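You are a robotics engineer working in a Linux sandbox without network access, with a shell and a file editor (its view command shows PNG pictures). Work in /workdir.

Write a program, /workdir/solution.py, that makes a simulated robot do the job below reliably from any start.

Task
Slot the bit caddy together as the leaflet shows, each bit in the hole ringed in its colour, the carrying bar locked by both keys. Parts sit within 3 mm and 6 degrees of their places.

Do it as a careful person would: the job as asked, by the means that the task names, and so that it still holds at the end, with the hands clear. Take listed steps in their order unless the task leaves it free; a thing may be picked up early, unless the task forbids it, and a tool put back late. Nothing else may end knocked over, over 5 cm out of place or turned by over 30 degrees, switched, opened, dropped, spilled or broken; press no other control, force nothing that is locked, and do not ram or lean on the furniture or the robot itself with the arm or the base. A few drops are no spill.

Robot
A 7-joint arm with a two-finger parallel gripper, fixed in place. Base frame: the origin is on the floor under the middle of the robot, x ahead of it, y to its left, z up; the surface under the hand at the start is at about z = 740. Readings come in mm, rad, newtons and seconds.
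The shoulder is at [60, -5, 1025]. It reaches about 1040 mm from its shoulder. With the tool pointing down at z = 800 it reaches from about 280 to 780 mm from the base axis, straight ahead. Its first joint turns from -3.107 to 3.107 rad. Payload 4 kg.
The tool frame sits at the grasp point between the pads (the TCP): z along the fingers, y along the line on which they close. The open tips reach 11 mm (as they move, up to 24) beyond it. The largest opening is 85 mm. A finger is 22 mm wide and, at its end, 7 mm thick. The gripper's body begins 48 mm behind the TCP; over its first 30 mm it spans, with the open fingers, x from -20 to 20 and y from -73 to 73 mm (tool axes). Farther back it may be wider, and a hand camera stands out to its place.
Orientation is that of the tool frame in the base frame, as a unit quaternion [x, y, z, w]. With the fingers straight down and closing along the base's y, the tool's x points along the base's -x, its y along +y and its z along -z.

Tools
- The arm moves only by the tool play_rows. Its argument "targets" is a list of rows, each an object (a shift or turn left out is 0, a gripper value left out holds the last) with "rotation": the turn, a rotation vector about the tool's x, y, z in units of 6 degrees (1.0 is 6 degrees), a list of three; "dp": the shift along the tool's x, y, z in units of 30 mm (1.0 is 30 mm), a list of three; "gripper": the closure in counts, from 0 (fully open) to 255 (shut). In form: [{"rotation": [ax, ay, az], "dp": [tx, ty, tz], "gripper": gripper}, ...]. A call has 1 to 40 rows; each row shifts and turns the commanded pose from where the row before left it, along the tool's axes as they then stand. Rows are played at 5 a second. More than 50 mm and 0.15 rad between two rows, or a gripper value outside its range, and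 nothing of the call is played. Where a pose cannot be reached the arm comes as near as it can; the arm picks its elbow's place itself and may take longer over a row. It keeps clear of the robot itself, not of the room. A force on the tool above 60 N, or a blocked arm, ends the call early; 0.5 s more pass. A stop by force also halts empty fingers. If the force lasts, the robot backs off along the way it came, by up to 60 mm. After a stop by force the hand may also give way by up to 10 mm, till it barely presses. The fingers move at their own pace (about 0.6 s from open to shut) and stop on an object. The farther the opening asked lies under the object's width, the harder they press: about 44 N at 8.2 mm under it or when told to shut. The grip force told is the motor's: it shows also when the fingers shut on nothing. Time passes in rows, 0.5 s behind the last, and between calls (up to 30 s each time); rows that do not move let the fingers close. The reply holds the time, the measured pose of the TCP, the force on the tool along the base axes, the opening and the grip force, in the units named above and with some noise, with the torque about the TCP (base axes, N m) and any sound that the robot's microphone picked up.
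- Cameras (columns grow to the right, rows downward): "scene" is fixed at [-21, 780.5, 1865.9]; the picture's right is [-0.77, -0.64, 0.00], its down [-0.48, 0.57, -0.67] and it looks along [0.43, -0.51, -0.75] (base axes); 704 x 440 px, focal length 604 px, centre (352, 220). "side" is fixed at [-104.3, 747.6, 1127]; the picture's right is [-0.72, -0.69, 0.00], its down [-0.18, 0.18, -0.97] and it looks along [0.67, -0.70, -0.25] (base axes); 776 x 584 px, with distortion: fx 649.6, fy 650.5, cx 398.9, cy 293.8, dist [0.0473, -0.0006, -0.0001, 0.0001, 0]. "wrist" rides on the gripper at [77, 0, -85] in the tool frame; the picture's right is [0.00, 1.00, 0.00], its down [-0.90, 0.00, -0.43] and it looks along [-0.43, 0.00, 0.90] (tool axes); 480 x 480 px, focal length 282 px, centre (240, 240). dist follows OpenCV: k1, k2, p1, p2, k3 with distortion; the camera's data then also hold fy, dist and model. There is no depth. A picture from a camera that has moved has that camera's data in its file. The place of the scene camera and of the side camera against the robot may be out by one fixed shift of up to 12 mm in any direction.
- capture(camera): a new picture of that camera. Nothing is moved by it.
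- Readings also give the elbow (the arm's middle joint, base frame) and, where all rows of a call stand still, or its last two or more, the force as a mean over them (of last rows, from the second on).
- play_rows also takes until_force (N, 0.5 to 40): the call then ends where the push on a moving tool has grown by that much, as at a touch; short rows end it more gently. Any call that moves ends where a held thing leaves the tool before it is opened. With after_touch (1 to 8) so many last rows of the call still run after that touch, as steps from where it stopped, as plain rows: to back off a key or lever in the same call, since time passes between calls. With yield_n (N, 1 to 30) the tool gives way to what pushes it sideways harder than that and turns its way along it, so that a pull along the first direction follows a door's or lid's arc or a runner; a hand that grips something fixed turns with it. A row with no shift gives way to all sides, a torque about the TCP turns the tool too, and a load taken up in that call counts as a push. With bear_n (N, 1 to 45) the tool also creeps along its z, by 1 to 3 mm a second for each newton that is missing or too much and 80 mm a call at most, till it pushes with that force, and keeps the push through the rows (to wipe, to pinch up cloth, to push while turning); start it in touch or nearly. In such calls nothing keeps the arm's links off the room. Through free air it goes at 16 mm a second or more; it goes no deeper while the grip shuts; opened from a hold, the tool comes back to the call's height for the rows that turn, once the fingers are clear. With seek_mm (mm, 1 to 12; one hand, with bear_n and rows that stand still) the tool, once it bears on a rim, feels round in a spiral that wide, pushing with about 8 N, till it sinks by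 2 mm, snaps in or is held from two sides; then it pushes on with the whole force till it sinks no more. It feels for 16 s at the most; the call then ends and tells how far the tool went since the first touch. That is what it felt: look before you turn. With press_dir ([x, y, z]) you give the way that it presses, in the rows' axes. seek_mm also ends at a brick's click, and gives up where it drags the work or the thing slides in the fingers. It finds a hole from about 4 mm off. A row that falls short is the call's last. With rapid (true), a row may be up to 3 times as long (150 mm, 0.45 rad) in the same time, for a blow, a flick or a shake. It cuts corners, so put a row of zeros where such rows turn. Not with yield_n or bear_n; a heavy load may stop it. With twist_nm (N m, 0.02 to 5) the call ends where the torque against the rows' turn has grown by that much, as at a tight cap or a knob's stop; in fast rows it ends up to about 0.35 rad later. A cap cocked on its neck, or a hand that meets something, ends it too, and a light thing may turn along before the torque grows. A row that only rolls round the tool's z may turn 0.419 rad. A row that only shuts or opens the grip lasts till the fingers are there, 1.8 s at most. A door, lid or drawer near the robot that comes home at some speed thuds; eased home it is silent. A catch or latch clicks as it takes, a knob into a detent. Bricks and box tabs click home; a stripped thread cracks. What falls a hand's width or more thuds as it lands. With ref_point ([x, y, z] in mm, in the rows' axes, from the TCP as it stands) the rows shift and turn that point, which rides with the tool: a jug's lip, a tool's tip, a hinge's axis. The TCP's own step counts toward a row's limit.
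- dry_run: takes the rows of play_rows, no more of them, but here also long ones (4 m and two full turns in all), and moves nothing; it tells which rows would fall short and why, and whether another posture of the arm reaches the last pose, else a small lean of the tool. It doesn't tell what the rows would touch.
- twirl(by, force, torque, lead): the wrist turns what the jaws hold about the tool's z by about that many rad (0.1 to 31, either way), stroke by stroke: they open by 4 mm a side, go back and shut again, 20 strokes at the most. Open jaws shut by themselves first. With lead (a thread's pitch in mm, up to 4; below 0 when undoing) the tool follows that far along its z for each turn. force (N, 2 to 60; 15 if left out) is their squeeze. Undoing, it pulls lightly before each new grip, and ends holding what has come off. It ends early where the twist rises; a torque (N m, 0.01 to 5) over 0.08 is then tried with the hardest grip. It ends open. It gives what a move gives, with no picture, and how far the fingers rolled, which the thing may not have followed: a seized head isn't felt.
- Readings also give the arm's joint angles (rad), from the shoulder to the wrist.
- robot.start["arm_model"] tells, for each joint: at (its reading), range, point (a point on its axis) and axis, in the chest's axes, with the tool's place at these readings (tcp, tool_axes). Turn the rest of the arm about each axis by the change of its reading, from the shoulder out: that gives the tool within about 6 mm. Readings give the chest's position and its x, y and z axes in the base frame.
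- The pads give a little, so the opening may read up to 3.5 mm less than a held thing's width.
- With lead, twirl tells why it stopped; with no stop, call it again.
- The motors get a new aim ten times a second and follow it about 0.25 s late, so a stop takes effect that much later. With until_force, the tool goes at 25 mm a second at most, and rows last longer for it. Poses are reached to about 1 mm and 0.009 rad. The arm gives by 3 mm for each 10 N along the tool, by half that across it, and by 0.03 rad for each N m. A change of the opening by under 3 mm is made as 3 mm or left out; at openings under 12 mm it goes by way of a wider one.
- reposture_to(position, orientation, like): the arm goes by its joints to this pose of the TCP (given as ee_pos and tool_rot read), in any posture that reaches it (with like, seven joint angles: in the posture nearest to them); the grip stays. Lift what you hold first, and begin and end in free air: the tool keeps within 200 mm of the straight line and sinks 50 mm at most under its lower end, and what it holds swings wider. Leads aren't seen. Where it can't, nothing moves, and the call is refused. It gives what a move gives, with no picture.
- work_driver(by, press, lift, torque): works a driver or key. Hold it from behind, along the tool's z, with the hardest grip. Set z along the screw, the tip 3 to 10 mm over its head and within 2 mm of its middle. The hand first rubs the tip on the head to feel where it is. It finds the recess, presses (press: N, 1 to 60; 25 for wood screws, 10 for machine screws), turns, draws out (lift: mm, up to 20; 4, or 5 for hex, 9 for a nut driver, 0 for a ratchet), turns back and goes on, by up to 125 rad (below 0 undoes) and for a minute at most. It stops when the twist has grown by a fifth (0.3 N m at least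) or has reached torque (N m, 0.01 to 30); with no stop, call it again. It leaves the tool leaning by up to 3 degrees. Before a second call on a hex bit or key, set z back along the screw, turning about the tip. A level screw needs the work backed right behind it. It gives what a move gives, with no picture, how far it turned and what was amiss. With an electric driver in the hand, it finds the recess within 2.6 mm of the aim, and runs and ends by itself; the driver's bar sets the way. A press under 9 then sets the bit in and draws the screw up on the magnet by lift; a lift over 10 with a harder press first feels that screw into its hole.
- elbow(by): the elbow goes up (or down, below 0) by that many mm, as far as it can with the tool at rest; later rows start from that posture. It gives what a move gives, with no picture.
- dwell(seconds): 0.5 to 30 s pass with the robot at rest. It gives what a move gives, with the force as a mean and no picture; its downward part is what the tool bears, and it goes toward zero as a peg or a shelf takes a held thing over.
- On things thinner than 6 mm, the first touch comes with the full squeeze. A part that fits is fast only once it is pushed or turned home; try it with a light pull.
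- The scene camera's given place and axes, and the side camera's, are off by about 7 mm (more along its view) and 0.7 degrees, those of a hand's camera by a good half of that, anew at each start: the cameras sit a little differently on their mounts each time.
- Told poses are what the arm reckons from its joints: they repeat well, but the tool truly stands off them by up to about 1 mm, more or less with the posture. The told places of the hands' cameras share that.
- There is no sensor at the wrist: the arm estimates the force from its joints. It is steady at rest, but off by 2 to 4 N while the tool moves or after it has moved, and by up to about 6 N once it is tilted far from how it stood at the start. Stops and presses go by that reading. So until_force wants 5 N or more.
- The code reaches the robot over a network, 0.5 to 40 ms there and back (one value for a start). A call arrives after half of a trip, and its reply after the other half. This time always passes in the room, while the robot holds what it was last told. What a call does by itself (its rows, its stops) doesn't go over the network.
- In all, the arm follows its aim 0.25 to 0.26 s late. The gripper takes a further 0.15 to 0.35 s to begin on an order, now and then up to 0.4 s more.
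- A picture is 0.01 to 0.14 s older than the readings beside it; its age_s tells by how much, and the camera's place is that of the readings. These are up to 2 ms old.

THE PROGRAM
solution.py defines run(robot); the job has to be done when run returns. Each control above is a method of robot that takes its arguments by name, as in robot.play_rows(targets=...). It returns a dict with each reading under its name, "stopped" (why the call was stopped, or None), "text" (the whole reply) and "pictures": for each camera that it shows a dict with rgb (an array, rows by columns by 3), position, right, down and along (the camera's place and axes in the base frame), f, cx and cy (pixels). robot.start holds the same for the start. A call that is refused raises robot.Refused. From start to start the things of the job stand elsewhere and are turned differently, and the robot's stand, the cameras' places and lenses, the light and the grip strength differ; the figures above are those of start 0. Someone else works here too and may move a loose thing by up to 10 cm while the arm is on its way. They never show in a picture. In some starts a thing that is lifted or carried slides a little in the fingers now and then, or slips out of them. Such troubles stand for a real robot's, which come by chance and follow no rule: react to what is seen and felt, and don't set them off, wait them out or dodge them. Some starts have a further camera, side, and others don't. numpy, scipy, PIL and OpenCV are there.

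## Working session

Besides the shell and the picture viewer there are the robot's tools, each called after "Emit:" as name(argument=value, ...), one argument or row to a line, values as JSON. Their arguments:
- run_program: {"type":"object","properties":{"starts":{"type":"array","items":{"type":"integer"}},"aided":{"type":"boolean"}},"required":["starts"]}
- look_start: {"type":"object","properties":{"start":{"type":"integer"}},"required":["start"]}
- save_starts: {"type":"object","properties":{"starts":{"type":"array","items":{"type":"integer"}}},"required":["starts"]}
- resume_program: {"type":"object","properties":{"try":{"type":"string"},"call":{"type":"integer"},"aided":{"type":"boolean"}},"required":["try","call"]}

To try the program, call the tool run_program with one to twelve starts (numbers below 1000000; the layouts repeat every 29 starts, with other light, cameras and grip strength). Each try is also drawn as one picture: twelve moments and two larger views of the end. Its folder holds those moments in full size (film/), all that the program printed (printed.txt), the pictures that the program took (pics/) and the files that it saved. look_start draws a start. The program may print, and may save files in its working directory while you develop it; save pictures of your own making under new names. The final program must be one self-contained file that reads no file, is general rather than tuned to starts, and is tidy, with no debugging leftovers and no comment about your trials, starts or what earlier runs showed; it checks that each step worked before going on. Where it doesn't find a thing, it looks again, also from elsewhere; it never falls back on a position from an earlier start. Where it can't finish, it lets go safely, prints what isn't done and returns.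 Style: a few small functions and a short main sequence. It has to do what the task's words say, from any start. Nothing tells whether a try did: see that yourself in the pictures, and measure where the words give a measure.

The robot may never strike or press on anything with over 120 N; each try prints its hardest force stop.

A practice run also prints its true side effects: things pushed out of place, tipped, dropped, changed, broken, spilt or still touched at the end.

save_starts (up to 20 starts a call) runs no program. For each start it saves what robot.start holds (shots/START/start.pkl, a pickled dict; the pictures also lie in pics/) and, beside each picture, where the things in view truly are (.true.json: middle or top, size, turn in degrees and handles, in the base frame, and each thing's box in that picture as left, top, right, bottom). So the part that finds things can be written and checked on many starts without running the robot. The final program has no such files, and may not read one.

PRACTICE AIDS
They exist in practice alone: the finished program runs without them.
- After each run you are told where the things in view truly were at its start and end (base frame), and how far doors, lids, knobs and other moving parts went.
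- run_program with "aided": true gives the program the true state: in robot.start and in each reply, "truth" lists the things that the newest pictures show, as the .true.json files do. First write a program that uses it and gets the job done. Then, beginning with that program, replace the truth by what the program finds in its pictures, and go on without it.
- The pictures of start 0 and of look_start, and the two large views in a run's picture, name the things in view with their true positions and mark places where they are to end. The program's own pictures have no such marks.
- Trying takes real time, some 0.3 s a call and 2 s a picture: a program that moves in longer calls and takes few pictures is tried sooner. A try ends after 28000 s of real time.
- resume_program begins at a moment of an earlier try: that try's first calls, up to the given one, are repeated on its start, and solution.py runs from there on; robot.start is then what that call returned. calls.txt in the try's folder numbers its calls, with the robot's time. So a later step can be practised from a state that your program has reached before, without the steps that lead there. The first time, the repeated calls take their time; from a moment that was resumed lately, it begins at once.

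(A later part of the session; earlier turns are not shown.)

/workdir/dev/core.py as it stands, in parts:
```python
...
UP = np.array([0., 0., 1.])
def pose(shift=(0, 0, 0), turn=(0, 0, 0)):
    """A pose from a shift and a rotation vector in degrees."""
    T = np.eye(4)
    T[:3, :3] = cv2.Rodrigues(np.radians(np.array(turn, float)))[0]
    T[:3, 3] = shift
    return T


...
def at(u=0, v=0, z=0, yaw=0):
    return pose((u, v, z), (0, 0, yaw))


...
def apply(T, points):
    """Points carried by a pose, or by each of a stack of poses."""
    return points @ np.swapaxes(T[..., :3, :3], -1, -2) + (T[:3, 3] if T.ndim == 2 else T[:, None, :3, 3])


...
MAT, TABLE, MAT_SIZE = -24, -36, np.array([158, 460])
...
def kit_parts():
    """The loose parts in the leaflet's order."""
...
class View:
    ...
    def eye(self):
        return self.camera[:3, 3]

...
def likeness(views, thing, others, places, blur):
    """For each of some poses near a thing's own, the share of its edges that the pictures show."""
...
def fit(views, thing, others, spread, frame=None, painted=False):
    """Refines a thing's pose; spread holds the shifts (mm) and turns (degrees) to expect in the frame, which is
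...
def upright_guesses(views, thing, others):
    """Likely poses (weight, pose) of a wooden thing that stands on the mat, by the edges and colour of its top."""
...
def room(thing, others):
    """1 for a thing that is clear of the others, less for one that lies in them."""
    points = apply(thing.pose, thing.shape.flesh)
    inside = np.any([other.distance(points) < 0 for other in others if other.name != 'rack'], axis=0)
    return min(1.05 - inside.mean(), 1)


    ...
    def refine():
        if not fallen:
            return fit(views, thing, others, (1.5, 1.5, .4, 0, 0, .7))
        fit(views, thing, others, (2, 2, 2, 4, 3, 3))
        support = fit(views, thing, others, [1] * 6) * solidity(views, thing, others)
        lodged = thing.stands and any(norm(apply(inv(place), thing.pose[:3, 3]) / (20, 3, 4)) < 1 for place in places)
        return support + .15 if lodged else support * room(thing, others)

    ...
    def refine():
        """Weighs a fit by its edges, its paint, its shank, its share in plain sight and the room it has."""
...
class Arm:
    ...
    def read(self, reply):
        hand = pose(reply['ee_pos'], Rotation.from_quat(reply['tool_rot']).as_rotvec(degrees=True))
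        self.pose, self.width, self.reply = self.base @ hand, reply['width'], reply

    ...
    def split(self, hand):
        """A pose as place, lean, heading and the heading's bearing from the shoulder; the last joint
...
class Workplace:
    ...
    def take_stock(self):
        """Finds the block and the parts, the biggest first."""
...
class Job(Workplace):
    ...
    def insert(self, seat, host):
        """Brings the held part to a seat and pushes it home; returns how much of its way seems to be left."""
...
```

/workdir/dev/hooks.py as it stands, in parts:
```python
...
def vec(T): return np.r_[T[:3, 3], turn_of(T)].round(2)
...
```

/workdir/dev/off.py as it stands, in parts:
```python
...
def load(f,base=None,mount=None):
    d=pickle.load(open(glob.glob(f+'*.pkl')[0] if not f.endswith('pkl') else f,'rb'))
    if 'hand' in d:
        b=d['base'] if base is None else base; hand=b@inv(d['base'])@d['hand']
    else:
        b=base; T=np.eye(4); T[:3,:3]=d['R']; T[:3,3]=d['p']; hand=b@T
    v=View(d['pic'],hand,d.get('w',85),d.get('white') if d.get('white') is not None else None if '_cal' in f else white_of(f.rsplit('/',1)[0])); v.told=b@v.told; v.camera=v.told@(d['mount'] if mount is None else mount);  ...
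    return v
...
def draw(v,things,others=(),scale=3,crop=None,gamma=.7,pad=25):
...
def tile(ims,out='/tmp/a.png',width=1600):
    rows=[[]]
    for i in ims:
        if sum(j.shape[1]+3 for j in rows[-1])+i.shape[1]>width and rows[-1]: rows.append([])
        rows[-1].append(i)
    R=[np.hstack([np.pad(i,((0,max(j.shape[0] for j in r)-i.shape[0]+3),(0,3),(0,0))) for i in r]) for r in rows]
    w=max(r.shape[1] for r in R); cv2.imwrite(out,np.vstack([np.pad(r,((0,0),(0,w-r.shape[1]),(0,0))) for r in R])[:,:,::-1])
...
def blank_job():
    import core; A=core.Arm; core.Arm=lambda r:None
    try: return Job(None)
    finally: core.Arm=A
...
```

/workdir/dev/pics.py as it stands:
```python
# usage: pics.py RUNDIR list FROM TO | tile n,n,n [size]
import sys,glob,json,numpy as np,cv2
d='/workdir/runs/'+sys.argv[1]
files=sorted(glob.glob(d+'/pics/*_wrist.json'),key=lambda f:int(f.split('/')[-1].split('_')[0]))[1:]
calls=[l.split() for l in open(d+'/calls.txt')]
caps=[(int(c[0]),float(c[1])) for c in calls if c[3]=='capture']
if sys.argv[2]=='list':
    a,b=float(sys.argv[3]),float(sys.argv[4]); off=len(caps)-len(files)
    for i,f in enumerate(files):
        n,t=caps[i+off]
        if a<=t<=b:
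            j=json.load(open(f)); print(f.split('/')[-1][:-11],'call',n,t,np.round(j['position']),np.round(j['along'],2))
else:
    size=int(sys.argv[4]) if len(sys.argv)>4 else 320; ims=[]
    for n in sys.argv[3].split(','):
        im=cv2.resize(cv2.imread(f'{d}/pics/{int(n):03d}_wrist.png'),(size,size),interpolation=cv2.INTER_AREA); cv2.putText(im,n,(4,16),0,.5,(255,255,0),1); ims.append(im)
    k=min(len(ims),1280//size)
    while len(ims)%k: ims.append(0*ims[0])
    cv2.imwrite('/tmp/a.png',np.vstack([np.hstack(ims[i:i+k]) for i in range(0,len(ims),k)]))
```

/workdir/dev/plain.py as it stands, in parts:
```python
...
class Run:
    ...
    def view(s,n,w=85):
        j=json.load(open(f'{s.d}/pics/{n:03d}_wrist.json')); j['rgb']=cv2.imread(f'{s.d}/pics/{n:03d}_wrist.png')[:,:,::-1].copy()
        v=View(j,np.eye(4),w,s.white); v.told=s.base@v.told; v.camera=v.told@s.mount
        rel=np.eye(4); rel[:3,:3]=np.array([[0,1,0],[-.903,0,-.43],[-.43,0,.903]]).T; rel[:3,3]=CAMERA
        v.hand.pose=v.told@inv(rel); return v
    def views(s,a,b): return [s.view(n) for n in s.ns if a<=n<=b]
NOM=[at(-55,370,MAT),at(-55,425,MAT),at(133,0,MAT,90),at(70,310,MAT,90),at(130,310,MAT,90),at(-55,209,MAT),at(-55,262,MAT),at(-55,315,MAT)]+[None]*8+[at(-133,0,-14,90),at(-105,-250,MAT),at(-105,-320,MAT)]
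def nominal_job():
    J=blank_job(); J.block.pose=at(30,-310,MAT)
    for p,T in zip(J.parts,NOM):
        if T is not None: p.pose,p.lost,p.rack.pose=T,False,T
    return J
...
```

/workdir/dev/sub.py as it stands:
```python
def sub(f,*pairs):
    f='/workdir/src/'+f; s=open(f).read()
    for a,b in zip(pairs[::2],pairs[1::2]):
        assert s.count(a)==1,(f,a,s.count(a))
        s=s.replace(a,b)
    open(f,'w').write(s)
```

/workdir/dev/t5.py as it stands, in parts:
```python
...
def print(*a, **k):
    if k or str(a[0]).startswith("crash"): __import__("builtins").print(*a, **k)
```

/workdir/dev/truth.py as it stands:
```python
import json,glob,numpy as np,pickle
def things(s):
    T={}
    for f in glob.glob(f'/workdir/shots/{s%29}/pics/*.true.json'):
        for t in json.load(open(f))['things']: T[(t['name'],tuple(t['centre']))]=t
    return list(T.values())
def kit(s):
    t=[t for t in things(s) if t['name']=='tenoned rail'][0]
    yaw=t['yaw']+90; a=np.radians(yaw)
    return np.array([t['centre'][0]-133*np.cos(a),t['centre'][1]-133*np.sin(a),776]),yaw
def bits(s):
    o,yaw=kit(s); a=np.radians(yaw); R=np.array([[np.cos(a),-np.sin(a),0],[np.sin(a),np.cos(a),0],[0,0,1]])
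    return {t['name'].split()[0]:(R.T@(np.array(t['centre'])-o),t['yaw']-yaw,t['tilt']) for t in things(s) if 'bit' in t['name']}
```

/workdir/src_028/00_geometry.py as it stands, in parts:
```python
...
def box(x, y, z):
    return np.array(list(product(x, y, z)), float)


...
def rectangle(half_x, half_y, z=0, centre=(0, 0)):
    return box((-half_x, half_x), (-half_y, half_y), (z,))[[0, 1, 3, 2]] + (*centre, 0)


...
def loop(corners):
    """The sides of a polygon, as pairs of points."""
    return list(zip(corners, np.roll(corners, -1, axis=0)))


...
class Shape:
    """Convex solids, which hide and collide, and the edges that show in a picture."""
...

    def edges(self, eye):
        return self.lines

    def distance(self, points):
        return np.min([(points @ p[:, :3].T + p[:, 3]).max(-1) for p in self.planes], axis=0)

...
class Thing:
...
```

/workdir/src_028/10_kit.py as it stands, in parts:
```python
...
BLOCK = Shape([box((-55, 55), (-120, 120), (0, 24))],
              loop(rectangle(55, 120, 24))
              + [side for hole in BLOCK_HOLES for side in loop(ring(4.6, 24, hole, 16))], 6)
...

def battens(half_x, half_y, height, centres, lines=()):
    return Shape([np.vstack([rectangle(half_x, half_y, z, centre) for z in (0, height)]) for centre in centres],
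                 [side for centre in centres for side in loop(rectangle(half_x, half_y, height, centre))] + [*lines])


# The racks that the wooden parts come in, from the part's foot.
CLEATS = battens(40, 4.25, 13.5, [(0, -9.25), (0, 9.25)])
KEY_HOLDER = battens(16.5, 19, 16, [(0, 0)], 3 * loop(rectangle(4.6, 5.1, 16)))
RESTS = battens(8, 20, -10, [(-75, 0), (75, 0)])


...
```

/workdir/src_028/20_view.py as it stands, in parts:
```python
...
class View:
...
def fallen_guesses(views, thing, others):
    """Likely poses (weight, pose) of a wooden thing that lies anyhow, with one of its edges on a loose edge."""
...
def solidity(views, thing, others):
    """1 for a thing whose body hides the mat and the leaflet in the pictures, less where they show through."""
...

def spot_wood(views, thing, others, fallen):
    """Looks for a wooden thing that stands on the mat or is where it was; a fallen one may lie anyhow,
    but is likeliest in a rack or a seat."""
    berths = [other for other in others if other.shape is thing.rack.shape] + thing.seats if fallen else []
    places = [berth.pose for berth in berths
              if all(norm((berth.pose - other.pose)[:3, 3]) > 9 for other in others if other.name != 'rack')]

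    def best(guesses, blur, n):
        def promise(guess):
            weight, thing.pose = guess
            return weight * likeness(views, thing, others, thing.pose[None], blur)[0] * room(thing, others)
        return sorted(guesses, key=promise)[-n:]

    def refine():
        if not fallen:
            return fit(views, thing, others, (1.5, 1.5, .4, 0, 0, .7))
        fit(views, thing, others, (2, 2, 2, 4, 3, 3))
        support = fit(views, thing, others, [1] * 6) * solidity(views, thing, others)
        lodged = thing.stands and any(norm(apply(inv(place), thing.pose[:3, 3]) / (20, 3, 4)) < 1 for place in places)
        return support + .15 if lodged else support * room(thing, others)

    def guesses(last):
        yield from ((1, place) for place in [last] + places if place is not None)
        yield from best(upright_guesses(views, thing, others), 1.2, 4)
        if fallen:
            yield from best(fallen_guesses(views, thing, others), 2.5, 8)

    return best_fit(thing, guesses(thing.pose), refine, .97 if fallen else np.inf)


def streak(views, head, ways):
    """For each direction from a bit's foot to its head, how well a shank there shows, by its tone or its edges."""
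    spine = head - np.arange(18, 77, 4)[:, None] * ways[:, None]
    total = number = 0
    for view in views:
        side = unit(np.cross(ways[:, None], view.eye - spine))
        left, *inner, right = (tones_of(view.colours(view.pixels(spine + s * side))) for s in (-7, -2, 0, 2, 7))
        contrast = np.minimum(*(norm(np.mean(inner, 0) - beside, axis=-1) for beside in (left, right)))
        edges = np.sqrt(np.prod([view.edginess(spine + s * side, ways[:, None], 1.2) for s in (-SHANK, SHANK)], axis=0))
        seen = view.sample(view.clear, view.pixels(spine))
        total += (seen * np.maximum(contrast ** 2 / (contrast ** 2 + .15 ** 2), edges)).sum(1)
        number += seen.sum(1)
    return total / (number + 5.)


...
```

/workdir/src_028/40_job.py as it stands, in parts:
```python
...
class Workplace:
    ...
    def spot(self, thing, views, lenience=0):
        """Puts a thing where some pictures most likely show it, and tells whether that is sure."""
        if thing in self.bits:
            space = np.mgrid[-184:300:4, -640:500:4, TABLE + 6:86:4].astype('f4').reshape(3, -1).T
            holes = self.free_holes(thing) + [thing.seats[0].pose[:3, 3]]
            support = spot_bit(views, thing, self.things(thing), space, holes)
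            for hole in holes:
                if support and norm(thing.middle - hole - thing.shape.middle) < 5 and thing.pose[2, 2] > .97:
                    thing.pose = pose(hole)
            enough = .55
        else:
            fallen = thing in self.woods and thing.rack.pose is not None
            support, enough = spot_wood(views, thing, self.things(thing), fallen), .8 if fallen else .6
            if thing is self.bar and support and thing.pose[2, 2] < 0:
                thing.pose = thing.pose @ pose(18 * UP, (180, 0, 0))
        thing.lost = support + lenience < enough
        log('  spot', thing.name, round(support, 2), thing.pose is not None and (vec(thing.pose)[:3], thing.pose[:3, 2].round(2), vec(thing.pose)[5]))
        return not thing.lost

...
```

```bash
cd /workdir/dev; nproc; cat > keystock.py <<'E'
from plain import *
import truth,core
from multiprocessing import Pool
def one(a):
    run,s=a; out=[]
    core.log=lambda *a:None
    import io,contextlib
    with contextlib.redirect_stdout(io.StringIO()):
        o,y=truth.kit(s%29); R=Run(f'{run}_start{s}',o,y)
    J=nominal_job(); vs=[R.view(n) for n in R.ns[7:19]]
    for p in J.woods: p.rack.pose=None
    for k in J.keys: k.pose=None
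    for k in J.keys:
        others=J.things(k); G=upright_guesses(vs,k,others)
        def promise(g):
            k.pose=g[1]; return g[0]*likeness(vs,k,others,k.pose[None],1.2)[0]*room(k,others)
        G=sorted(G,key=promise)[-4:]; F=[]
        for w,k.pose in G:
            F.append((w*fit(vs,k,others,(1.5,1.5,.4,0,0,.7)),k.pose))
        F.sort(key=lambda f:-f[0]); k.pose=F[0][1]
        out.append(' '.join(f'{s:.2f}@{T[0,3]:.0f},{T[1,3]:.0f}' for s,T in F))
    return f'{s} '+' | '.join(out)
if __name__=='__main__':
    with Pool(3) as P:
        for r in P.imap(one,[('028',s) for s in range(510,520)]+[('029',s) for s in range(520,530)]): print(r,flush=True)
E
OMP_NUM_THREADS=1 timeout 560 python keystock.py
```

```text
2
510 0.82@-104,-320 0.75@-105,-250 0.58@-101,-319 0.53@-33,385 | 0.75@-105,-250 0.53@-33,385 0.50@-40,385 0.42@168,-154
511 0.88@-105,-250 0.82@-105,-320 0.50@169,-158 0.41@145,336 | 0.86@-105,-320 0.52@169,-158 0.43@145,336 0.43@145,345
512 0.77@-105,-320 0.74@-105,-250 0.54@-93,-248 0.54@-93,-255 | 0.74@-105,-250 0.54@-93,-248 0.54@-93,-255 0.42@143,335
513 0.74@-105,-250 0.74@-105,-320 0.58@143,330 0.51@98,-377 | 0.76@-105,-320 0.60@143,330 0.59@-114,-313 0.53@98,-377
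514 0.78@-105,-319 0.69@-105,-249 0.48@143,335 0.48@143,291 | 0.69@-105,-249 0.48@143,335 0.48@143,291 0.44@143,353
515 0.83@-105,-320 0.76@-105,-250 0.61@-107,-320 0.51@-92,-327 | 0.76@-105,-250 0.56@-92,-256 0.55@-92,-247 0.54@-83,414
516 0.77@-104,-250 0.74@-104,-320 0.48@173,-152 0.48@-34,385 | 0.78@-104,-320 0.51@173,-152 0.42@170,-159 0.41@147,30
517 0.84@-105,-318 0.73@-105,-249 0.61@168,-156 0.59@-47,407 | 0.73@-105,-249 0.61@168,-156 0.60@168,-165 0.59@-47,407
518 0.80@-105,-250 0.79@-105,-320 0.72@-105,-320 0.42@173,-124 | 0.85@-105,-320 0.78@-105,-320 0.45@173,-124 0.44@173,-129
519 0.79@-105,-320 0.71@-105,-249 0.61@144,335 0.54@144,352 | 0.71@-105,-249 0.61@144,335 0.58@144,346 0.54@144,352
520 0.79@-105,-320 0.57@-105,-250 0.56@-49,454 0.53@-46,463 | 0.60@-105,-250 0.59@-49,454 0.55@-46,463 0.49@-56,464
521 0.86@-105,-320 0.74@-105,-250 0.64@144,337 0.60@144,344 | 0.74@-105,-250 0.64@144,337 0.60@144,344 0.59@168,-157
522 0.84@-105,-320 0.82@-105,-250 0.48@143,340 0.47@-92,-314 | 0.82@-105,-250 0.48@143,340 0.46@169,-191 0.45@143,344
523 0.84@-105,-320 0.80@-105,-250 0.65@143,325 0.62@143,332 | 0.80@-105,-250 0.65@143,325 0.62@143,332 0.59@143,340
524 0.85@-105,-320 0.81@-105,-250 0.59@144,334 0.53@144,344 | 0.81@-105,-250 0.59@144,334 0.53@144,344 0.48@169,-158
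525 0.79@-105,-320 0.73@-105,-250 0.61@-102,-320 0.51@-93,-311 | 0.73@-105,-250 0.50@144,333 0.49@144,327 0.46@169,-158
526 0.85@-105,-320 0.78@-105,-250 0.66@144,336 0.61@144,346 | 0.78@-105,-250 0.66@144,336 0.61@144,346 0.60@144,330
527 0.78@-104,-249 0.76@-104,-319 0.65@168,-156 0.63@168,-132 | 0.77@-104,-319 0.67@168,-144 0.66@168,-156 0.63@168,-132
528 0.74@-105,-320 0.73@-105,-250 0.52@144,329 0.48@144,344 | 0.73@-105,-250 0.53@144,334 0.52@144,329 0.48@144,344
529 0.79@-105,-250 0.78@-105,-320 0.69@-67,415 0.44@171,-150 | 0.84@-105,-320 0.75@-67,415 0.51@-93,-327 0.48@171,-150
```

```bash
cd /workdir; cat runs/029_start528/printed.txt; cd dev; python -c "
import truth
print(truth.kit(528%29))"; python pics.py 029_start528 list 0 900 | awk '{printf "%s/%s/%d ", $1,$3,$4; $1=$2=$3=$4=""; gsub(/[][]/,""); print $1,$2,$3}' | tail -n +19 | tr '\n' ';' | cut -c1-6000
```

```text
Trying again: there is no room to take the side rail.
Trying again: the divider slipped.
Trying again: the divider is not where it was.
Trying again: the divider slipped.
Trying again: the arm was stopped on its way.
The caddy is complete.
(array([550.,  35., 776.]), 0.0)
059/47/107 477. -565. 918.;061/49/109 475. -493. 929.;063/51/111 543. -519. 929.;068/55/131 514. -541. 891.;076/61/143 424. -439. 898.;080/65/149 426. -437. 921.;085/69/158 441. -432. 1047.;088/71/160 440. -312. 1047.;090/73/162 540. -312. 1047.;092/75/164 540. -432. 1046.;095/77/177 383. -465. 926.;097/79/179 445. -430. 936.;099/81/181 455. -501. 926.;104/85/187 423. -477. 896.;111/91/201 466. -369. 977.;114/94/208 474. -369. 962.;124/103/220 469. -369. 959.;133/111/232 424. -370. 943.;140/117/248 538. 364. 1048.;142/119/250 479. 403. 1039.;144/121/252 539. 443. 1049.;149/125/257 544. 404. 1019.;153/129/263 551. 404. 1007.;157/132/272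 606. -77. 1019.;167/141/288 598. -77. 1021.;171/145/295 573. 418. 1037.;173/147/297 512. 458. 1037.;175/149/299 571. 498. 1037.;180/153/304 572. 460. 1006.;184/157/310 572. 459. 993.;188/160/317 627. 146. 1005.;197/169/333 626. 148. 1008.;202/173/341 723. 62. 1074.;204/175/343 683. 19. 966.;206/177/345 642. 79. 976.;210/181/350 683. 84. 948.;215/185/357 684. 92. 935.;218/188/365 549. 91. 948.;225/194/375 551. 84. 952.;229/198/382 659. 389. 965.;231/200/384 619. 329. 955.;233/202/386 580. 388. 966.;237/206/391 620. 393. 936.;242/210/398 620. 400. 924.;245/213/405 494. 90. 956.;251/219/415 495. 83. 962.;258/225/426 610. 283. 1046.;260/227/428 611. 404. 1046.;262/229/431 710. 403. 1046.;264/231/433 709. 284. 1047.;267/233/440 694. 319. 1054.;269/235/442 679. 268. 953.;271/237/444 640. 328. 954.;275/241/450 679. 328. 924.;279/245/456 680. 328. 912.;283/248/464 478. 403. 915.;289/254/476 477. 403. 920.;293/258/481 570. 365. 955.;295/260/483 509. 405. 954.;297/262/485 570. 445. 955.;302/266/490 570. 404. 923.;306/270/497 571. 404. 911.;309/273/506 606. 111. 943.;316/279/516 606. 112. 945.;320/283/525 482. 256. 973.;322/285/527 427. 295. 952.;324/287/529 483. 335. 972.;328/291/535 493. 296. 944.;332/295/541 508. 296. 934.;336/298/549 564. -22. 966.;342/304/559 550. -21. 964.;346/308/566 517. 308. 966.;348/310/568 458. 348. 955.;350/312/570 517. 388. 966.;355/316/576 522. 349. 937.;359/320/582 530. 348. 924.;366/327/594 444. 288. 1046.;368/329/596 444. 408. 1046.;370/331/598 544. 408. 1046.;372/333/601 545. 288. 1047.;375/335/625 592. 307. 953.;377/337/627 532. 347. 954.;379/339/629 592. 387. 954.;383/343/635 592. 348. 924.;387/347/641 592. 348. 911.;390/350/650 648. 34. 943.;397/356/660 647. 34. 944.;401/360/668 727. 292. 1085.;403/362/670 693. 257. 1008.;405/364/673 653. 334.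 972.;409/368/680 609. 284. 1047.;411/370/682 609. 405. 1047.;413/372/684 709. 405. 1047.;415/374/687 709. 284. 1046.;418/376/715 476. 202. 972.;420/378/717 420. 242. 952.;422/380/719 476. 282. 972.;426/384/725 487. 243. 944.;430/388/731 501. 242. 935.;433/391/736 501. 245. 954.;443/401/751 445. 183. 1049.;446/403/753 446. 303. 1049.;448/405/756 545. 303. 1049.;450/407/758 544. 183. 1048.;452/409/787 683. 203. 995.;454/411/790 600. 242. 941.;456/413/792 655. 282. 921.;461/417/799 644. 243. 893.;465/421/805 629. 243. 882.;472/428/817 462. 123. 1047.;474/430/820 463. 244. 1047.;476/432/823 563. 244. 1047.;478/434/826 563. 123. 1047.;481/436/859 717. 176. 1003.;483/438/861 692. 212. 961.;485/440/863 714. 279. 919.;489/444/870 715. 248. 878.;495/450/884 534. 343. 1022.;498/453/890 533. 343. 1001.;504/459/899 491. 343. 994.;
```

```bash
cd /workdir/dev; python pics.py 029_start528 list 745 1100 | awk '{printf "%s/%s/%d ", $1,$3,$4; $1=$2=$3=$4=""; gsub(/[][]/,""); print $1,$2,$3}' | tail -n +18 | tr '\n' ';' | cut -c1-1500; python pics.py 029_start528 tile 242,262,359,370,401,403,405,411,433,448,461,465,476,489,495,498 300
```

```text
495/450/884 534. 343. 1022.;498/453/890 533. 343. 1001.;504/459/899 491. 343. 994.;511/465/918 581. 140. 935.;513/467/920 621. 197. 965.;515/469/923 661. 154. 921.;519/473/929 620. 177. 899.;525/479/943 454. 348. 944.;528/482/949 454. 348. 922.;535/488/958 421. 348. 939.;541/494/972 483. 310. 980.;543/496/974 426. 350. 960.;545/498/976 483. 390. 980.;549/502/983 493. 351. 950.;555/508/996 565. 89. 972.;562/514/1006 549. 91. 971.;566/518/1015 662. -380. 998.;568/520/1017 629. -315. 997.;570/522/1019 702. -310. 997.;574/526/1025 667. -358. 968.;578/530/1032 671. -362. 954.;581/533/1041 619. 20. 965.;587/539/1051 618. 20. 967.;592/543/1060 591. -318.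 998.;594/545/1062 560. -253. 998.;596/547/1064 632. -249. 998.;600/551/1071 611. -284. 968.;604/555/1078 610. -283. 954.;607/558/1086 655. 6. 967.;613/564/1095 655. 6. 967.;
```

View /tmp/a.png

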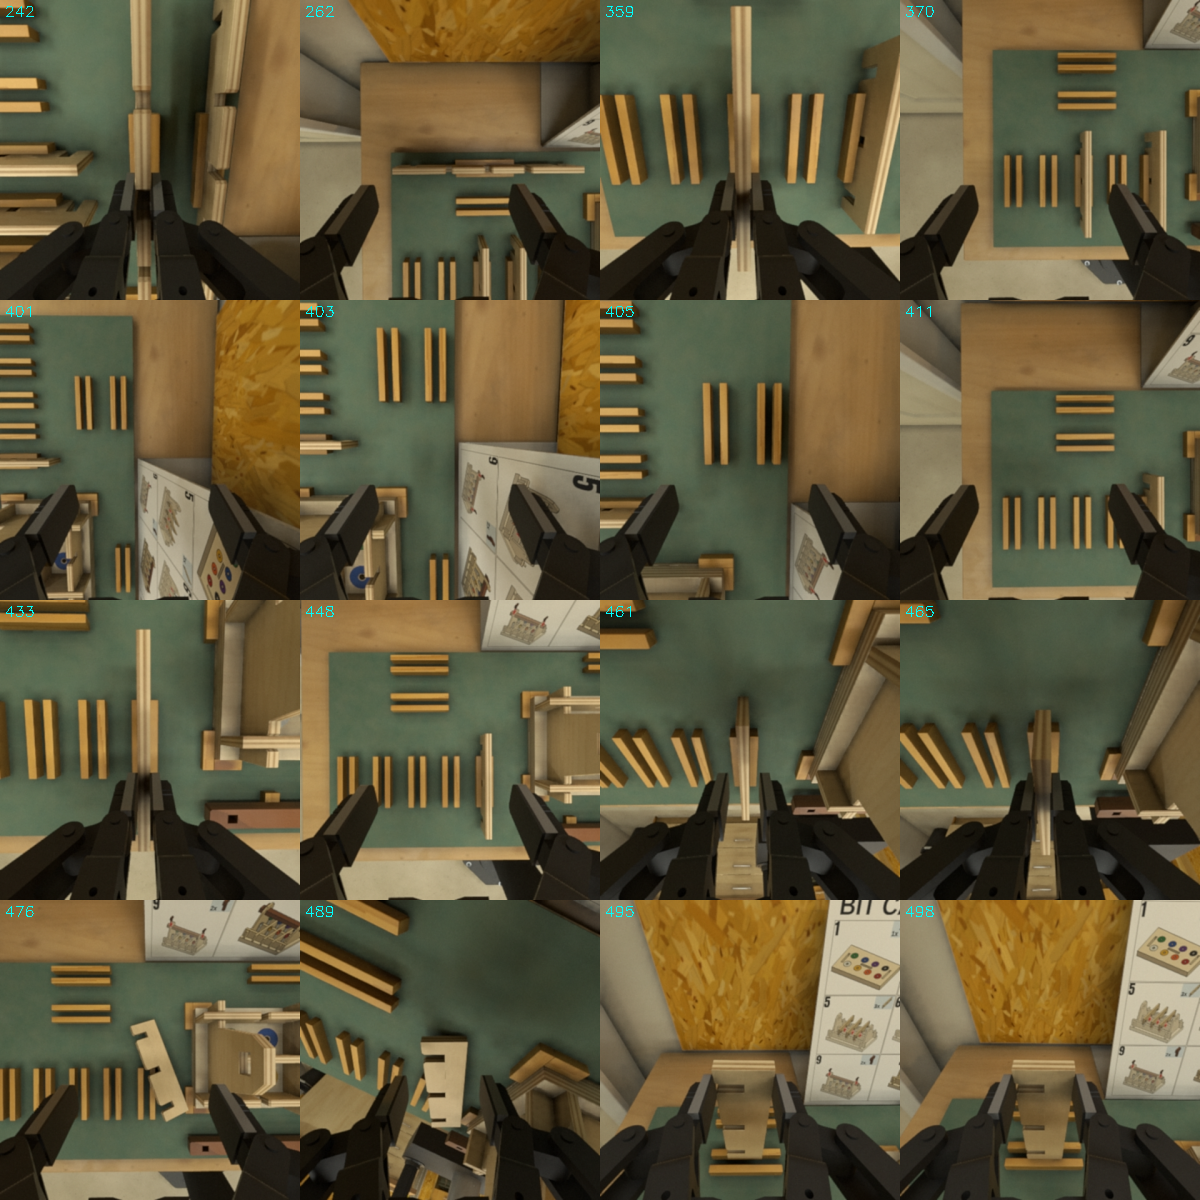

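```bash
cd /workdir/dev; cat > woodstock.py <<'E'
# woodstock.py run:start ... : stock of the wooden parts from plain pictures; shows support / best wrong support
from plain import *
import truth,core,io,contextlib
from multiprocessing import Pool
def true_places(t):
    if t.name=='block': return [at(30,-310,MAT)]
    if t.shape is getattr(core,'HOLDER',None): return [at(-105,-285,MAT)]
    return [T for q,T in zip(kit_parts(),NOM) if q.name==t.name]
def views_of(run,s):
    D=f'/workdir/runs/{run}_start{s}/'
    F=sorted(glob.glob(D+'v*_survey.pkl'))[:12]
    if F: return [load(f) for f in F]
    with contextlib.redirect_stdout(io.StringIO()):
        o,y=truth.kit(s%29); R=Run(f'{run}_start{s}',o,y)
    return [R.view(n) for n in R.ns[7:19]]
def one(a):
    run,s=a.split(':'); s=int(s); out=[]; core.log=lambda *a:None; t0=time.time()
    J=blank_job(); vs=views_of(run,s); J.survey=lambda l:vs; J.find=lambda t:None
    def best_fit(thing,guesses,refine,enough=np.inf):
        found=[(0,thing.pose)]
        for w,thing.pose in guesses:
            found.append((w*refine(),thing.pose))
            if found[-1][0]>enough: break
        sup,thing.pose=max(found,key=lambda f:f[0]); P=true_places(thing)
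        err=lambda T:min(norm((T-Q)[:3,3]) for Q in P)
        bad=max([f for f in found if f[1] is not None and err(f[1])>12],key=lambda f:f[0],default=(0,np.eye(4)))
        e=err(thing.pose)
        out.append(f'{thing.name[:3]} {sup*100:.0f}/{bad[0]*100:.0f}'+(f'@{bad[1][0,3]:.0f},{bad[1][1,3]:.0f}' if sup-bad[0]<.15 else '')+(f' ERR{e:.0f}' if e>3 else ''))
        return sup
    core.best_fit=best_fit; sp=J.spot
    def spot(th,*a):
        if th in J.bits: th.lost=False; return True
        return sp(th,*a)
    J.spot=spot; J.take_stock()
    return f'{s} {time.time()-t0:.0f}s '+' '.join(out)
if __name__=='__main__':
    with Pool(2) as P:
        for r in P.imap(one,sys.argv[1:]): print(r,flush=True)
E
OMP_NUM_THREADS=1 timeout 570 python woodstock.py $(for s in $(seq 510 519); do echo 028:$s; done) $(for s in $(seq 520 529); do echo 029:$s; done)
```

```text
510 39s blo 93/63 bar 84/63 sid 88/0 sid 87/63 ten 88/52 gab 76/46 gab 81/48 div 91/0 div 88/59 div 84/59 key 82/53 key 75/53
511 38s blo 88/57 bar 97/65 sid 90/0 sid 90/65 ten 84/58 gab 83/49 gab 87/50 div 90/0 div 89/0 div 90/63 key 88/41 key 86/52
512 38s blo 93/58 bar 88/40 sid 89/0 sid 85/52 ten 92/56 gab 79/46 gab 81/53 div 88/0 div 87/0 div 87/59 key 77/54 key 74/54
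513 39s blo 94/71 bar 82/70@-133,-18 sid 82/0 sid 82/63 ten 89/63 gab 77/45 gab 76/48 div 84/68 div 83/68@-78,261 div 82/65 key 74/53 key 76/61
514 39s blo 88/57 bar 78/37 sid 83/0 sid 81/55 ten 83/53 gab 81/44 gab 77/44 div 91/63 div 89/64 div 88/50 key 78/42 key 69/49
515 40s blo 91/63 bar 88/67 sid 89/0 sid 82/48 ten 88/61 gab 78/51 gab 82/53 div 86/66 div 84/61 div 84/44 key 83/51 key 76/56
516 42s blo 89/56 bar 84/47 sid 88/0 sid 83/54 ten 89/58 gab 80/55 gab 84/57 div 90/0 div 86/48 div 85/49 key 77/48 key 78/51
517 41s blo 88/59 bar 86/67 sid 87/0 sid 87/66 ten 88/59 gab 85/50 gab 81/51 div 95/74 div 90/0 div 84/61 key 84/61 key 73/61@168,-156
518 43s blo 92/61 bar 95/68 sid 89/0 sid 90/41 ten 92/59 gab 82/51 gab 81/51 div 89/0 div 89/64 div 83/64 key 80/42 key 85/45
519 43s blo 92/63 bar 83/67 sid 92/0 sid 89/65 ten 89/59 gab 79/52 gab 77/52 div 94/73 div 90/47 div 85/47 key 79/54 key 71/55
520 41s blo 91/57 bar 81/57 sid 81/0 sid 78/54 ten 87/54 gab 75/38 gab 74/39 div 87/0 div 82/53 div 80/58 key 79/56 key 60/59@-49,454
521 42s blo 95/68 bar 90/75 sid 89/0 sid 91/67 ten 89/63 gab 81/54 gab 82/54 div 91/0 div 90/66 div 90/67 key 86/59 key 74/61@144,352
522 39s blo 87/56 bar 97/65 sid 89/0 sid 86/56 ten 89/57 gab 78/46 gab 82/48 div 89/0 div 87/58 div 85/58 key 84/47 key 82/47
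523 39s blo 95/68 bar 92/73 sid 92/0 sid 92/70 ten 92/64 gab 86/60 gab 84/62 div 93/0 div 92/75 div 90/75@143,280 key 84/65 key 80/65
524 41s blo 92/64 bar 90/70 sid 91/0 sid 87/66 ten 93/0 gab 81/45 gab 84/52 div 94/0 div 92/60 div 90/68 key 85/59 key 81/59
525 42s blo 93/61 bar 90/44 sid 88/0 sid 82/57 ten 88/56 gab 78/49 gab 80/51 div 88/0 div 90/0 div 86/62 key 79/51 key 73/49
526 42s blo 90/66 bar 87/72@-133,-18 sid 88/0 sid 84/68 ten 91/66 gab 80/52 gab 84/60 div 90/0 div 92/75 div 87/56 key 85/64 key 78/64@144,336
527 41s blo 91/62 bar 82/52 sid 90/0 sid 88/56 ten 92/59 gab 81/55 gab 80/59 div 90/0 div 89/51 div 88/68 key 78/65@168,-156 key 77/67@168,-144
528 40s blo 82/55 bar 83/54 sid 80/55 sid 79/55 ten 86/53 gab 70/36 gab 76/38 div 88/69 div 84/64 div 79/64@144,312 key 74/50 key 73/50
529 40s blo 91/60 bar 91/64 sid 88/0 sid 88/65 ten 92/64 gab 80/50 gab 83/53 div 91/0 div 84/62 div 83/43 key 79/68@-67,415 key 84/73@-67,415
```

```bash
cd /workdir/dev; cat > _e.py <<'E'
import sys; sys.path.insert(0,'/workdir/dev')
from sub import sub
sub('00_geometry.py','''    def edges(self, eye):
        return self.lines

    def distance(self, points):
        return np.min''','''    def joined(self, other):
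        """This shape as it looks together with another."""
        both = copy(self)
        both.planes, both.lines = self.planes + other.planes, [np.vstack(pair) for pair in zip(self.lines, other.lines)]
        return both

    def edges(self, eye):
        return self.lines

    def distance(self, points):
        return np.min''')
sub('10_kit.py','''def battens(half_x, half_y, height, centres, lines=()):
    return Shape([np.vstack([rectangle(half_x, half_y, z, centre) for z in (0, height)]) for centre in centres],
                 [side for centre in centres for side in loop(rectangle(half_x, half_y, height, centre))] + [*lines])


# The racks that the wooden parts come in, from the part's foot.
CLEATS = battens(40, 4.25, 13.5, [(0, -9.25), (0, 9.25)])
KEY_HOLDER = battens(16.5, 19, 16, [(0, 0)], 3 * loop(rectangle(4.6, 5.1, 16)))
RESTS = battens(8, 20, -10, [(-75, 0), (75, 0)])
''','''def battens(half_x, half_y, bottom, top, centres):
    return Shape([np.vstack([rectangle(half_x, half_y, z, centre) for z in (bottom, top)]) for centre in centres],
                 [side for centre in centres for side in loop(rectangle(half_x, half_y, top, centre))])


# The racks that the wooden parts come in, from the part's foot. Each key has its stretch of their common holder.
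CLEATS = battens(40, 4.25, 0, 13.5, [(0, -9.25), (0, 9.25)])
RESTS = battens(8, 20, -10, 0, [(-75, 0), (75, 0)])
KEY_HOLDER = Shape([box((-17, 17), (-33, 33), (0, 18))],
                   2 * loop(rectangle(17, 20, 18))[::2] + 3 * loop(rectangle(4.6, 5.1, 18)))
''')
sub('20_view.py','''        if not fallen:
            return fit(views, thing, others, (1.5, 1.5, .4, 0, 0, .7))
''','''        if not fallen:
            whole = Thing(thing.name, thing.shape if thing.shape is BLOCK else thing.shape.joined(thing.rack.shape),
                          thing.pose)
            support, thing.pose = fit(views, whole, others, (2.5, 1.5, .4, 0, 0, 90 / np.ptp(whole.shape.corners[:, 0]))), whole.pose
            return support * room(thing, others)
''')
E
python _e.py; cd ..; ./build.sh final; cd dev; python - <<'E'
from off import *
print(loop(rectangle(17,20,18))[::2])
E
OMP_NUM_THREADS=1 timeout 570 python woodstock.py 028:513 028:517 029:520 029:521 029:523 029:526 029:527 029:528 029:529 028:514
```

```text
1675 solution.py
[(array([-17., -20.,  18.]), array([-17.,  20.,  18.])), (array([17., 20., 18.]), array([ 17., -20.,  18.]))]
513 43s blo 94/71 bar 81/68@-133,-18 sid 86/0 sid 84/0 ten 88/0 gab 77/47 gab 81/51 div 91/71 div 86/71 div 85/64 key 93/54 key 92/55
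517 42s blo 88/59 bar 84/0 sid 90/0 sid 89/0 ten 89/0 gab 85/50 gab 83/50 div 94/0 div 94/0 div 90/65 key 97/58 key 96/58
520 41s blo 91/56 bar 79/54 sid 82/0 sid 78/52 ten 83/0 gab 77/39 gab 76/40 div 93/0 div 91/45 div 90/46 key 92/54 key 89/56
521 41s blo 95/68 bar 88/72 sid 91/0 sid 88/65 ten 88/0 gab 83/53 gab 85/54 div 95/0 div 95/76 div 97/78 key 97/60 key 95/61
523 39s blo 95/68 bar 89/70 sid 93/0 sid 93/0 ten 92/0 gab 88/60 gab 85/61 div 96/0 div 96/0 div 97/78 key 98/59 key 96/61
526 39s blo 90/66 bar 84/70@-133,-17 sid 90/0 sid 84/0 ten 89/0 gab 83/57 gab 85/59 div 94/0 div 94/0 div 91/61 key 95/56 key 96/57
527 39s blo 91/62 bar 79/49 sid 92/0 sid 88/50 ten 91/60 gab 81/52 gab 82/58 div 95/0 div 93/51 div 92/53 key 92/57 key 91/58
528 39s blo 82/55 bar 82/53 sid 82/48 sid 78/48 ten 83/0 gab 76/41 gab 78/44 div 91/0 div 87/59 div 83/59 key 92/52 key 91/53
529 41s blo 91/60 bar 88/61 sid 89/0 sid 86/64 ten 90/60 gab 85/48 gab 85/51 div 92/0 div 92/62 div 89/65 key 94/50 key 94/54
514 41s blo 88/57 bar 77/40 sid 83/0 sid 81/0 ten 84/0 gab 82/45 gab 78/45 div 91/66 div 89/61 div 90/40 key 93/35 key 89/42
```

```bash
cd /workdir/dev; cat > _v.py <<'E'
from plain import *
import core,truth
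core.log=lambda *a:None
from multiprocessing import Pool
def one(dz):
    R=Run('029_start528',(550,35,776+dz),0)
    J=nominal_job(); vs=[R.view(n) for n in R.ns[7:19]]
    for p in J.woods: p.rack.pose=None
    for k in J.keys: k.pose=None
    out=[]
    for i in (5,6,7):
        k=J.parts[i]; keep=k.pose; k.pose=None
        others=J.things(k); G=upright_guesses(vs,k,others)
        def promise(g):
            k.pose=g[1]; return g[0]*likeness(vs,k,others,k.pose[None],1.2)[0]*room(k,others)
        G=sorted(G,key=promise)[::-1][:7]; F=[]
        for w,T in G:
            pr=promise((w,T)); s=fit(vs,k,others,(1.5,1.5,.4,0,0,.7))
            F.append(f'{w:.2f} {pr:.2f} {s:.2f}@{T[0,3]:.0f},{T[1,3]:.0f}')
        out.append(f'{dz} {keep[1,3]}: '+' | '.join(F)); k.pose=keep
    return '\n'.join(out)
with Pool(2) as P:
    for r in P.imap(one,(0,1,-1,2)): print(r)
E
OMP_NUM_THREADS=1 python _v.py
```

```text
calib 1.0 [-0.44 -1.    0.    0.    0.    0.07]
calib 0.99 [-0.63 -1.01  0.    0.    0.    0.08]
calib 0.99 [-0.53 -1.01  0.    0.    0.    0.08]
calib 1.0 [-0.34 -1.    0.    0.    0.    0.07]
0 209.0: 1.00 0.57 0.86@-54,210 | 1.00 0.56 0.66@144,314 | 1.00 0.55 0.62@144,290 | 0.99 0.55 0.63@144,326 | 1.00 0.54 0.62@144,302 | 0.97 0.54 0.62@144,272 | 0.98 0.54 0.61@144,282
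0 262.0: 1.00 0.79 0.91@-54,262 | 0.97 0.60 0.91@-62,262 | 0.96 0.58 0.74@-70,262 | 0.96 0.58 0.72@-78,262 | 1.00 0.56 0.66@144,314 | 0.97 0.56 0.79@-46,262 | 1.00 0.55 0.62@144,290
0 315.0: 1.00 0.67 0.78@-54,314 | 0.98 0.55 0.66@144,314 | 0.97 0.54 0.62@144,290 | 0.97 0.53 0.63@144,326 | 0.97 0.53 0.62@144,302 | 0.95 0.53 0.62@144,272 | 0.96 0.53 0.61@144,282
1 209.0: 0.97 0.60 0.86@-56,208 | 1.00 0.57 0.65@144,314 | 1.00 0.56 0.63@144,290 | 0.99 0.56 0.63@144,282 | 1.00 0.55 0.64@144,326 | 1.00 0.55 0.62@144,302 | 1.00 0.54 0.66@144,338
1 262.0: 0.97 0.77 0.91@-54,262 | 0.95 0.58 0.91@-62,262 | 1.00 0.57 0.65@144,314 | 0.93 0.57 0.74@-70,262 | 0.93 0.56 0.71@-78,262 | 1.00 0.56 0.63@144,290 | 0.99 0.56 0.63@144,282
1 315.0: 0.99 0.66 0.79@-54,314 | 1.00 0.57 0.65@144,314 | 1.00 0.56 0.63@144,290 | 0.99 0.56 0.63@144,282 | 1.00 0.55 0.64@144,326 | 1.00 0.55 0.62@144,302 | 1.00 0.54 0.66@144,338
-1 209.0: 1.00 0.57 0.86@-54,210 | 0.92 0.53 0.64@144,312 | 0.92 0.53 0.67@144,320 | 0.92 0.53 0.63@144,290 | 0.91 0.52 0.62@144,282 | 0.91 0.51 0.62@144,302 | 0.90 0.51 0.64@144,274
-1 262.0: 1.00 0.80 0.91@-54,262 | 0.97 0.60 0.91@-62,262 | 0.96 0.59 0.73@-70,262 | 0.96 0.59 0.72@-78,262 | 0.97 0.56 0.78@-46,262 | 0.93 0.54 0.69@-86,262 | 0.92 0.53 0.64@144,312
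-1 315.0: 1.00 0.67 0.78@-54,314 | 0.91 0.52 0.64@144,312 | 0.91 0.52 0.67@144,320 | 0.90 0.52 0.63@144,290 | 0.90 0.51 0.62@144,282 | 0.90 0.51 0.62@144,302 | 0.89 0.50 0.64@144,274
2 209.0: 0.97 0.61 0.86@-56,208 | 0.99 0.54 0.63@144,308 | 1.00 0.53 0.66@144,318 | 0.98 0.52 0.62@144,290 | 0.98 0.51 0.61@144,282 | 1.00 0.51 0.63@144,326 | 0.96 0.51 0.61@144,266
2 262.0: 0.97 0.75 0.92@-54,262 | 0.94 0.58 0.92@-62,262 | 0.93 0.56 0.74@-70,262 | 0.93 0.56 0.71@-78,262 | 0.99 0.54 0.63@144,308 | 0.94 0.53 0.92@-46,262 | 1.00 0.53 0.66@144,318
2 315.0: 0.99 0.65 0.78@-54,314 | 0.99 0.54 0.63@144,308 | 1.00 0.53 0.66@144,318 | 0.98 0.52 0.62@144,290 | 0.98 0.51 0.61@144,282 | 1.00 0.51 0.63@144,326 | 0.96 0.51 0.61@144,266
```

```bash
cd /workdir/dev; cat > _e.py <<'E'
import sys; sys.path.insert(0,'/workdir/dev')
from sub import sub
s=open('/workdir/src/20_view.py').read()
a=s.index('def spot_wood('); b=s.index('def streak(')
s=s[:a]+'''def likeliest(views, thing, others, guesses, blur, n):
    """The n guesses (weight, pose) that the pictures bear out best."""
    def promise(guess):
        weight, thing.pose = guess
        return weight * likeness(views, thing, others, thing.pose[None], blur)[0] * room(thing, others)
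    return sorted(guesses, key=promise)[-n:]


def spot_fresh(views, thing, others):
    """Looks for a wooden thing that stands as it came: the block on the mat, a part together with its rack."""
    whole = Thing(thing.name, thing.shape if thing.shape is BLOCK else thing.shape.joined(thing.rack.shape))
    spread = (2.5, 1.5, .4, 0, 0, 100 / np.ptp(thing.shape.corners[:, 0]))
    guesses = likeliest(views, whole, others, upright_guesses(views, thing, others), 2.5, 6)
    support = best_fit(whole, guesses, lambda: fit(views, whole, others, spread) * room(whole, others))
    thing.pose = whole.pose
    return support


def spot_fallen(views, part, others):
    """Looks for a wooden part after a mishap: it may lie anyhow, but is likeliest where it was, in a rack or a seat."""
    berths = [other for other in others if other.shape is part.rack.shape] + part.seats
    places = [berth.pose for berth in berths
              if all(norm((berth.pose - other.pose)[:3, 3]) > 9 for other in others if other.name != 'rack')]

    def refine():
        fit(views, part, others, (2, 2, 2, 4, 3, 3))
        support = fit(views, part, others, [1] * 6) * solidity(views, part, others)
        lodged = part.stands and any(norm(apply(inv(place), part.pose[:3, 3]) / (20, 3, 4)) < 1 for place in places)
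        return support + .15 if lodged else support * room(part, others)

    def guesses(last):
        yield from ((1, place) for place in [last] + places)
        yield from likeliest(views, part, others, upright_guesses(views, part, others), 1.2, 4)
        yield from likeliest(views, part, others, fallen_guesses(views, part, others), 2.5, 8)

    return best_fit(part, guesses(part.pose), refine, .97)


'''+s[b:]
open('/workdir/src/20_view.py','w').write(s)
sub('40_job.py','''        else:
            fallen = thing in self.woods and thing.rack.pose is not None
            support, enough = spot_wood(views, thing, self.things(thing), fallen), .8 if fallen else .6
            if thing is self.bar and support and thing.pose[2, 2] < 0:
                thing.pose = thing.pose @ pose(18 * UP, (180, 0, 0))
''','''        elif thing is self.block or thing.rack.pose is None:
            support, enough = spot_fresh(views, thing, self.things(thing)), .7
        else:
            support, enough = spot_fallen(views, thing, self.things(thing)), .8
            if thing is self.bar and thing.pose[2, 2] < 0:
                thing.pose = thing.pose @ pose(18 * UP, (180, 0, 0))
''')
E
python _e.py; cd ..; ./build.sh final; cd dev; cat > _v.py <<'E'
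from plain import *
R=Run('029_start520',(600,-15,776),0)
J=nominal_job()
vs=[R.view(n) for n in R.ns[7:19]]+R.views(184,191)
fit(vs,J.bar,[],(2,1,.4,0,0,.3)); print(vec(J.bar.pose))
res=[]
for hx,hy,c in product((6,7,8,9,10),(18,19,20,21,22),(75,)):
    H=Thing('h',battens(hx,hy,-10,0,[(-c,0),(c,0)]),J.bar.pose)
    s=fit(vs,H,[J.bar],(.5,.5,.3,0,0,.1)); res.append((round(s,2),hx,hy,c,vec(H.pose),H))
res.sort(key=lambda r:-r[0])
for r in res[:5]: print(r[:5])
H=res[0][5]
tile([draw(v,[H],[J.bar],scale=3) for v in (vs[4],vs[7],vs[13],vs[6])])
E
OMP_NUM_THREADS=1 python _v.py
```

```text
1681 solution.py
calib 1.0 [ 0.08 -0.88  0.    0.    0.   -0.06]
[-132.99   -0.01  -14.46    0.      0.     90.06]
(np.float64(0.58), 7, 20, 75, array([-132.84,    0.78,  -14.55,    0.  ,    0.  ,   90.08]))
(np.float64(0.57), 9, 20, 75, array([-132.86,   -0.65,  -14.63,    0.  ,    0.  ,   90.08]))
(np.float64(0.57), 10, 20, 75, array([-132.78,    0.03,  -14.52,    0.  ,    0.  ,   90.09]))
(np.float64(0.55), 6, 20, 75, array([-132.84,    0.61,  -14.52,    0.  ,    0.  ,   90.09]))
(np.float64(0.55), 8, 20, 75, array([-132.86,   -0.4 ,  -14.69,    0.  ,    0.  ,   90.07]))
```

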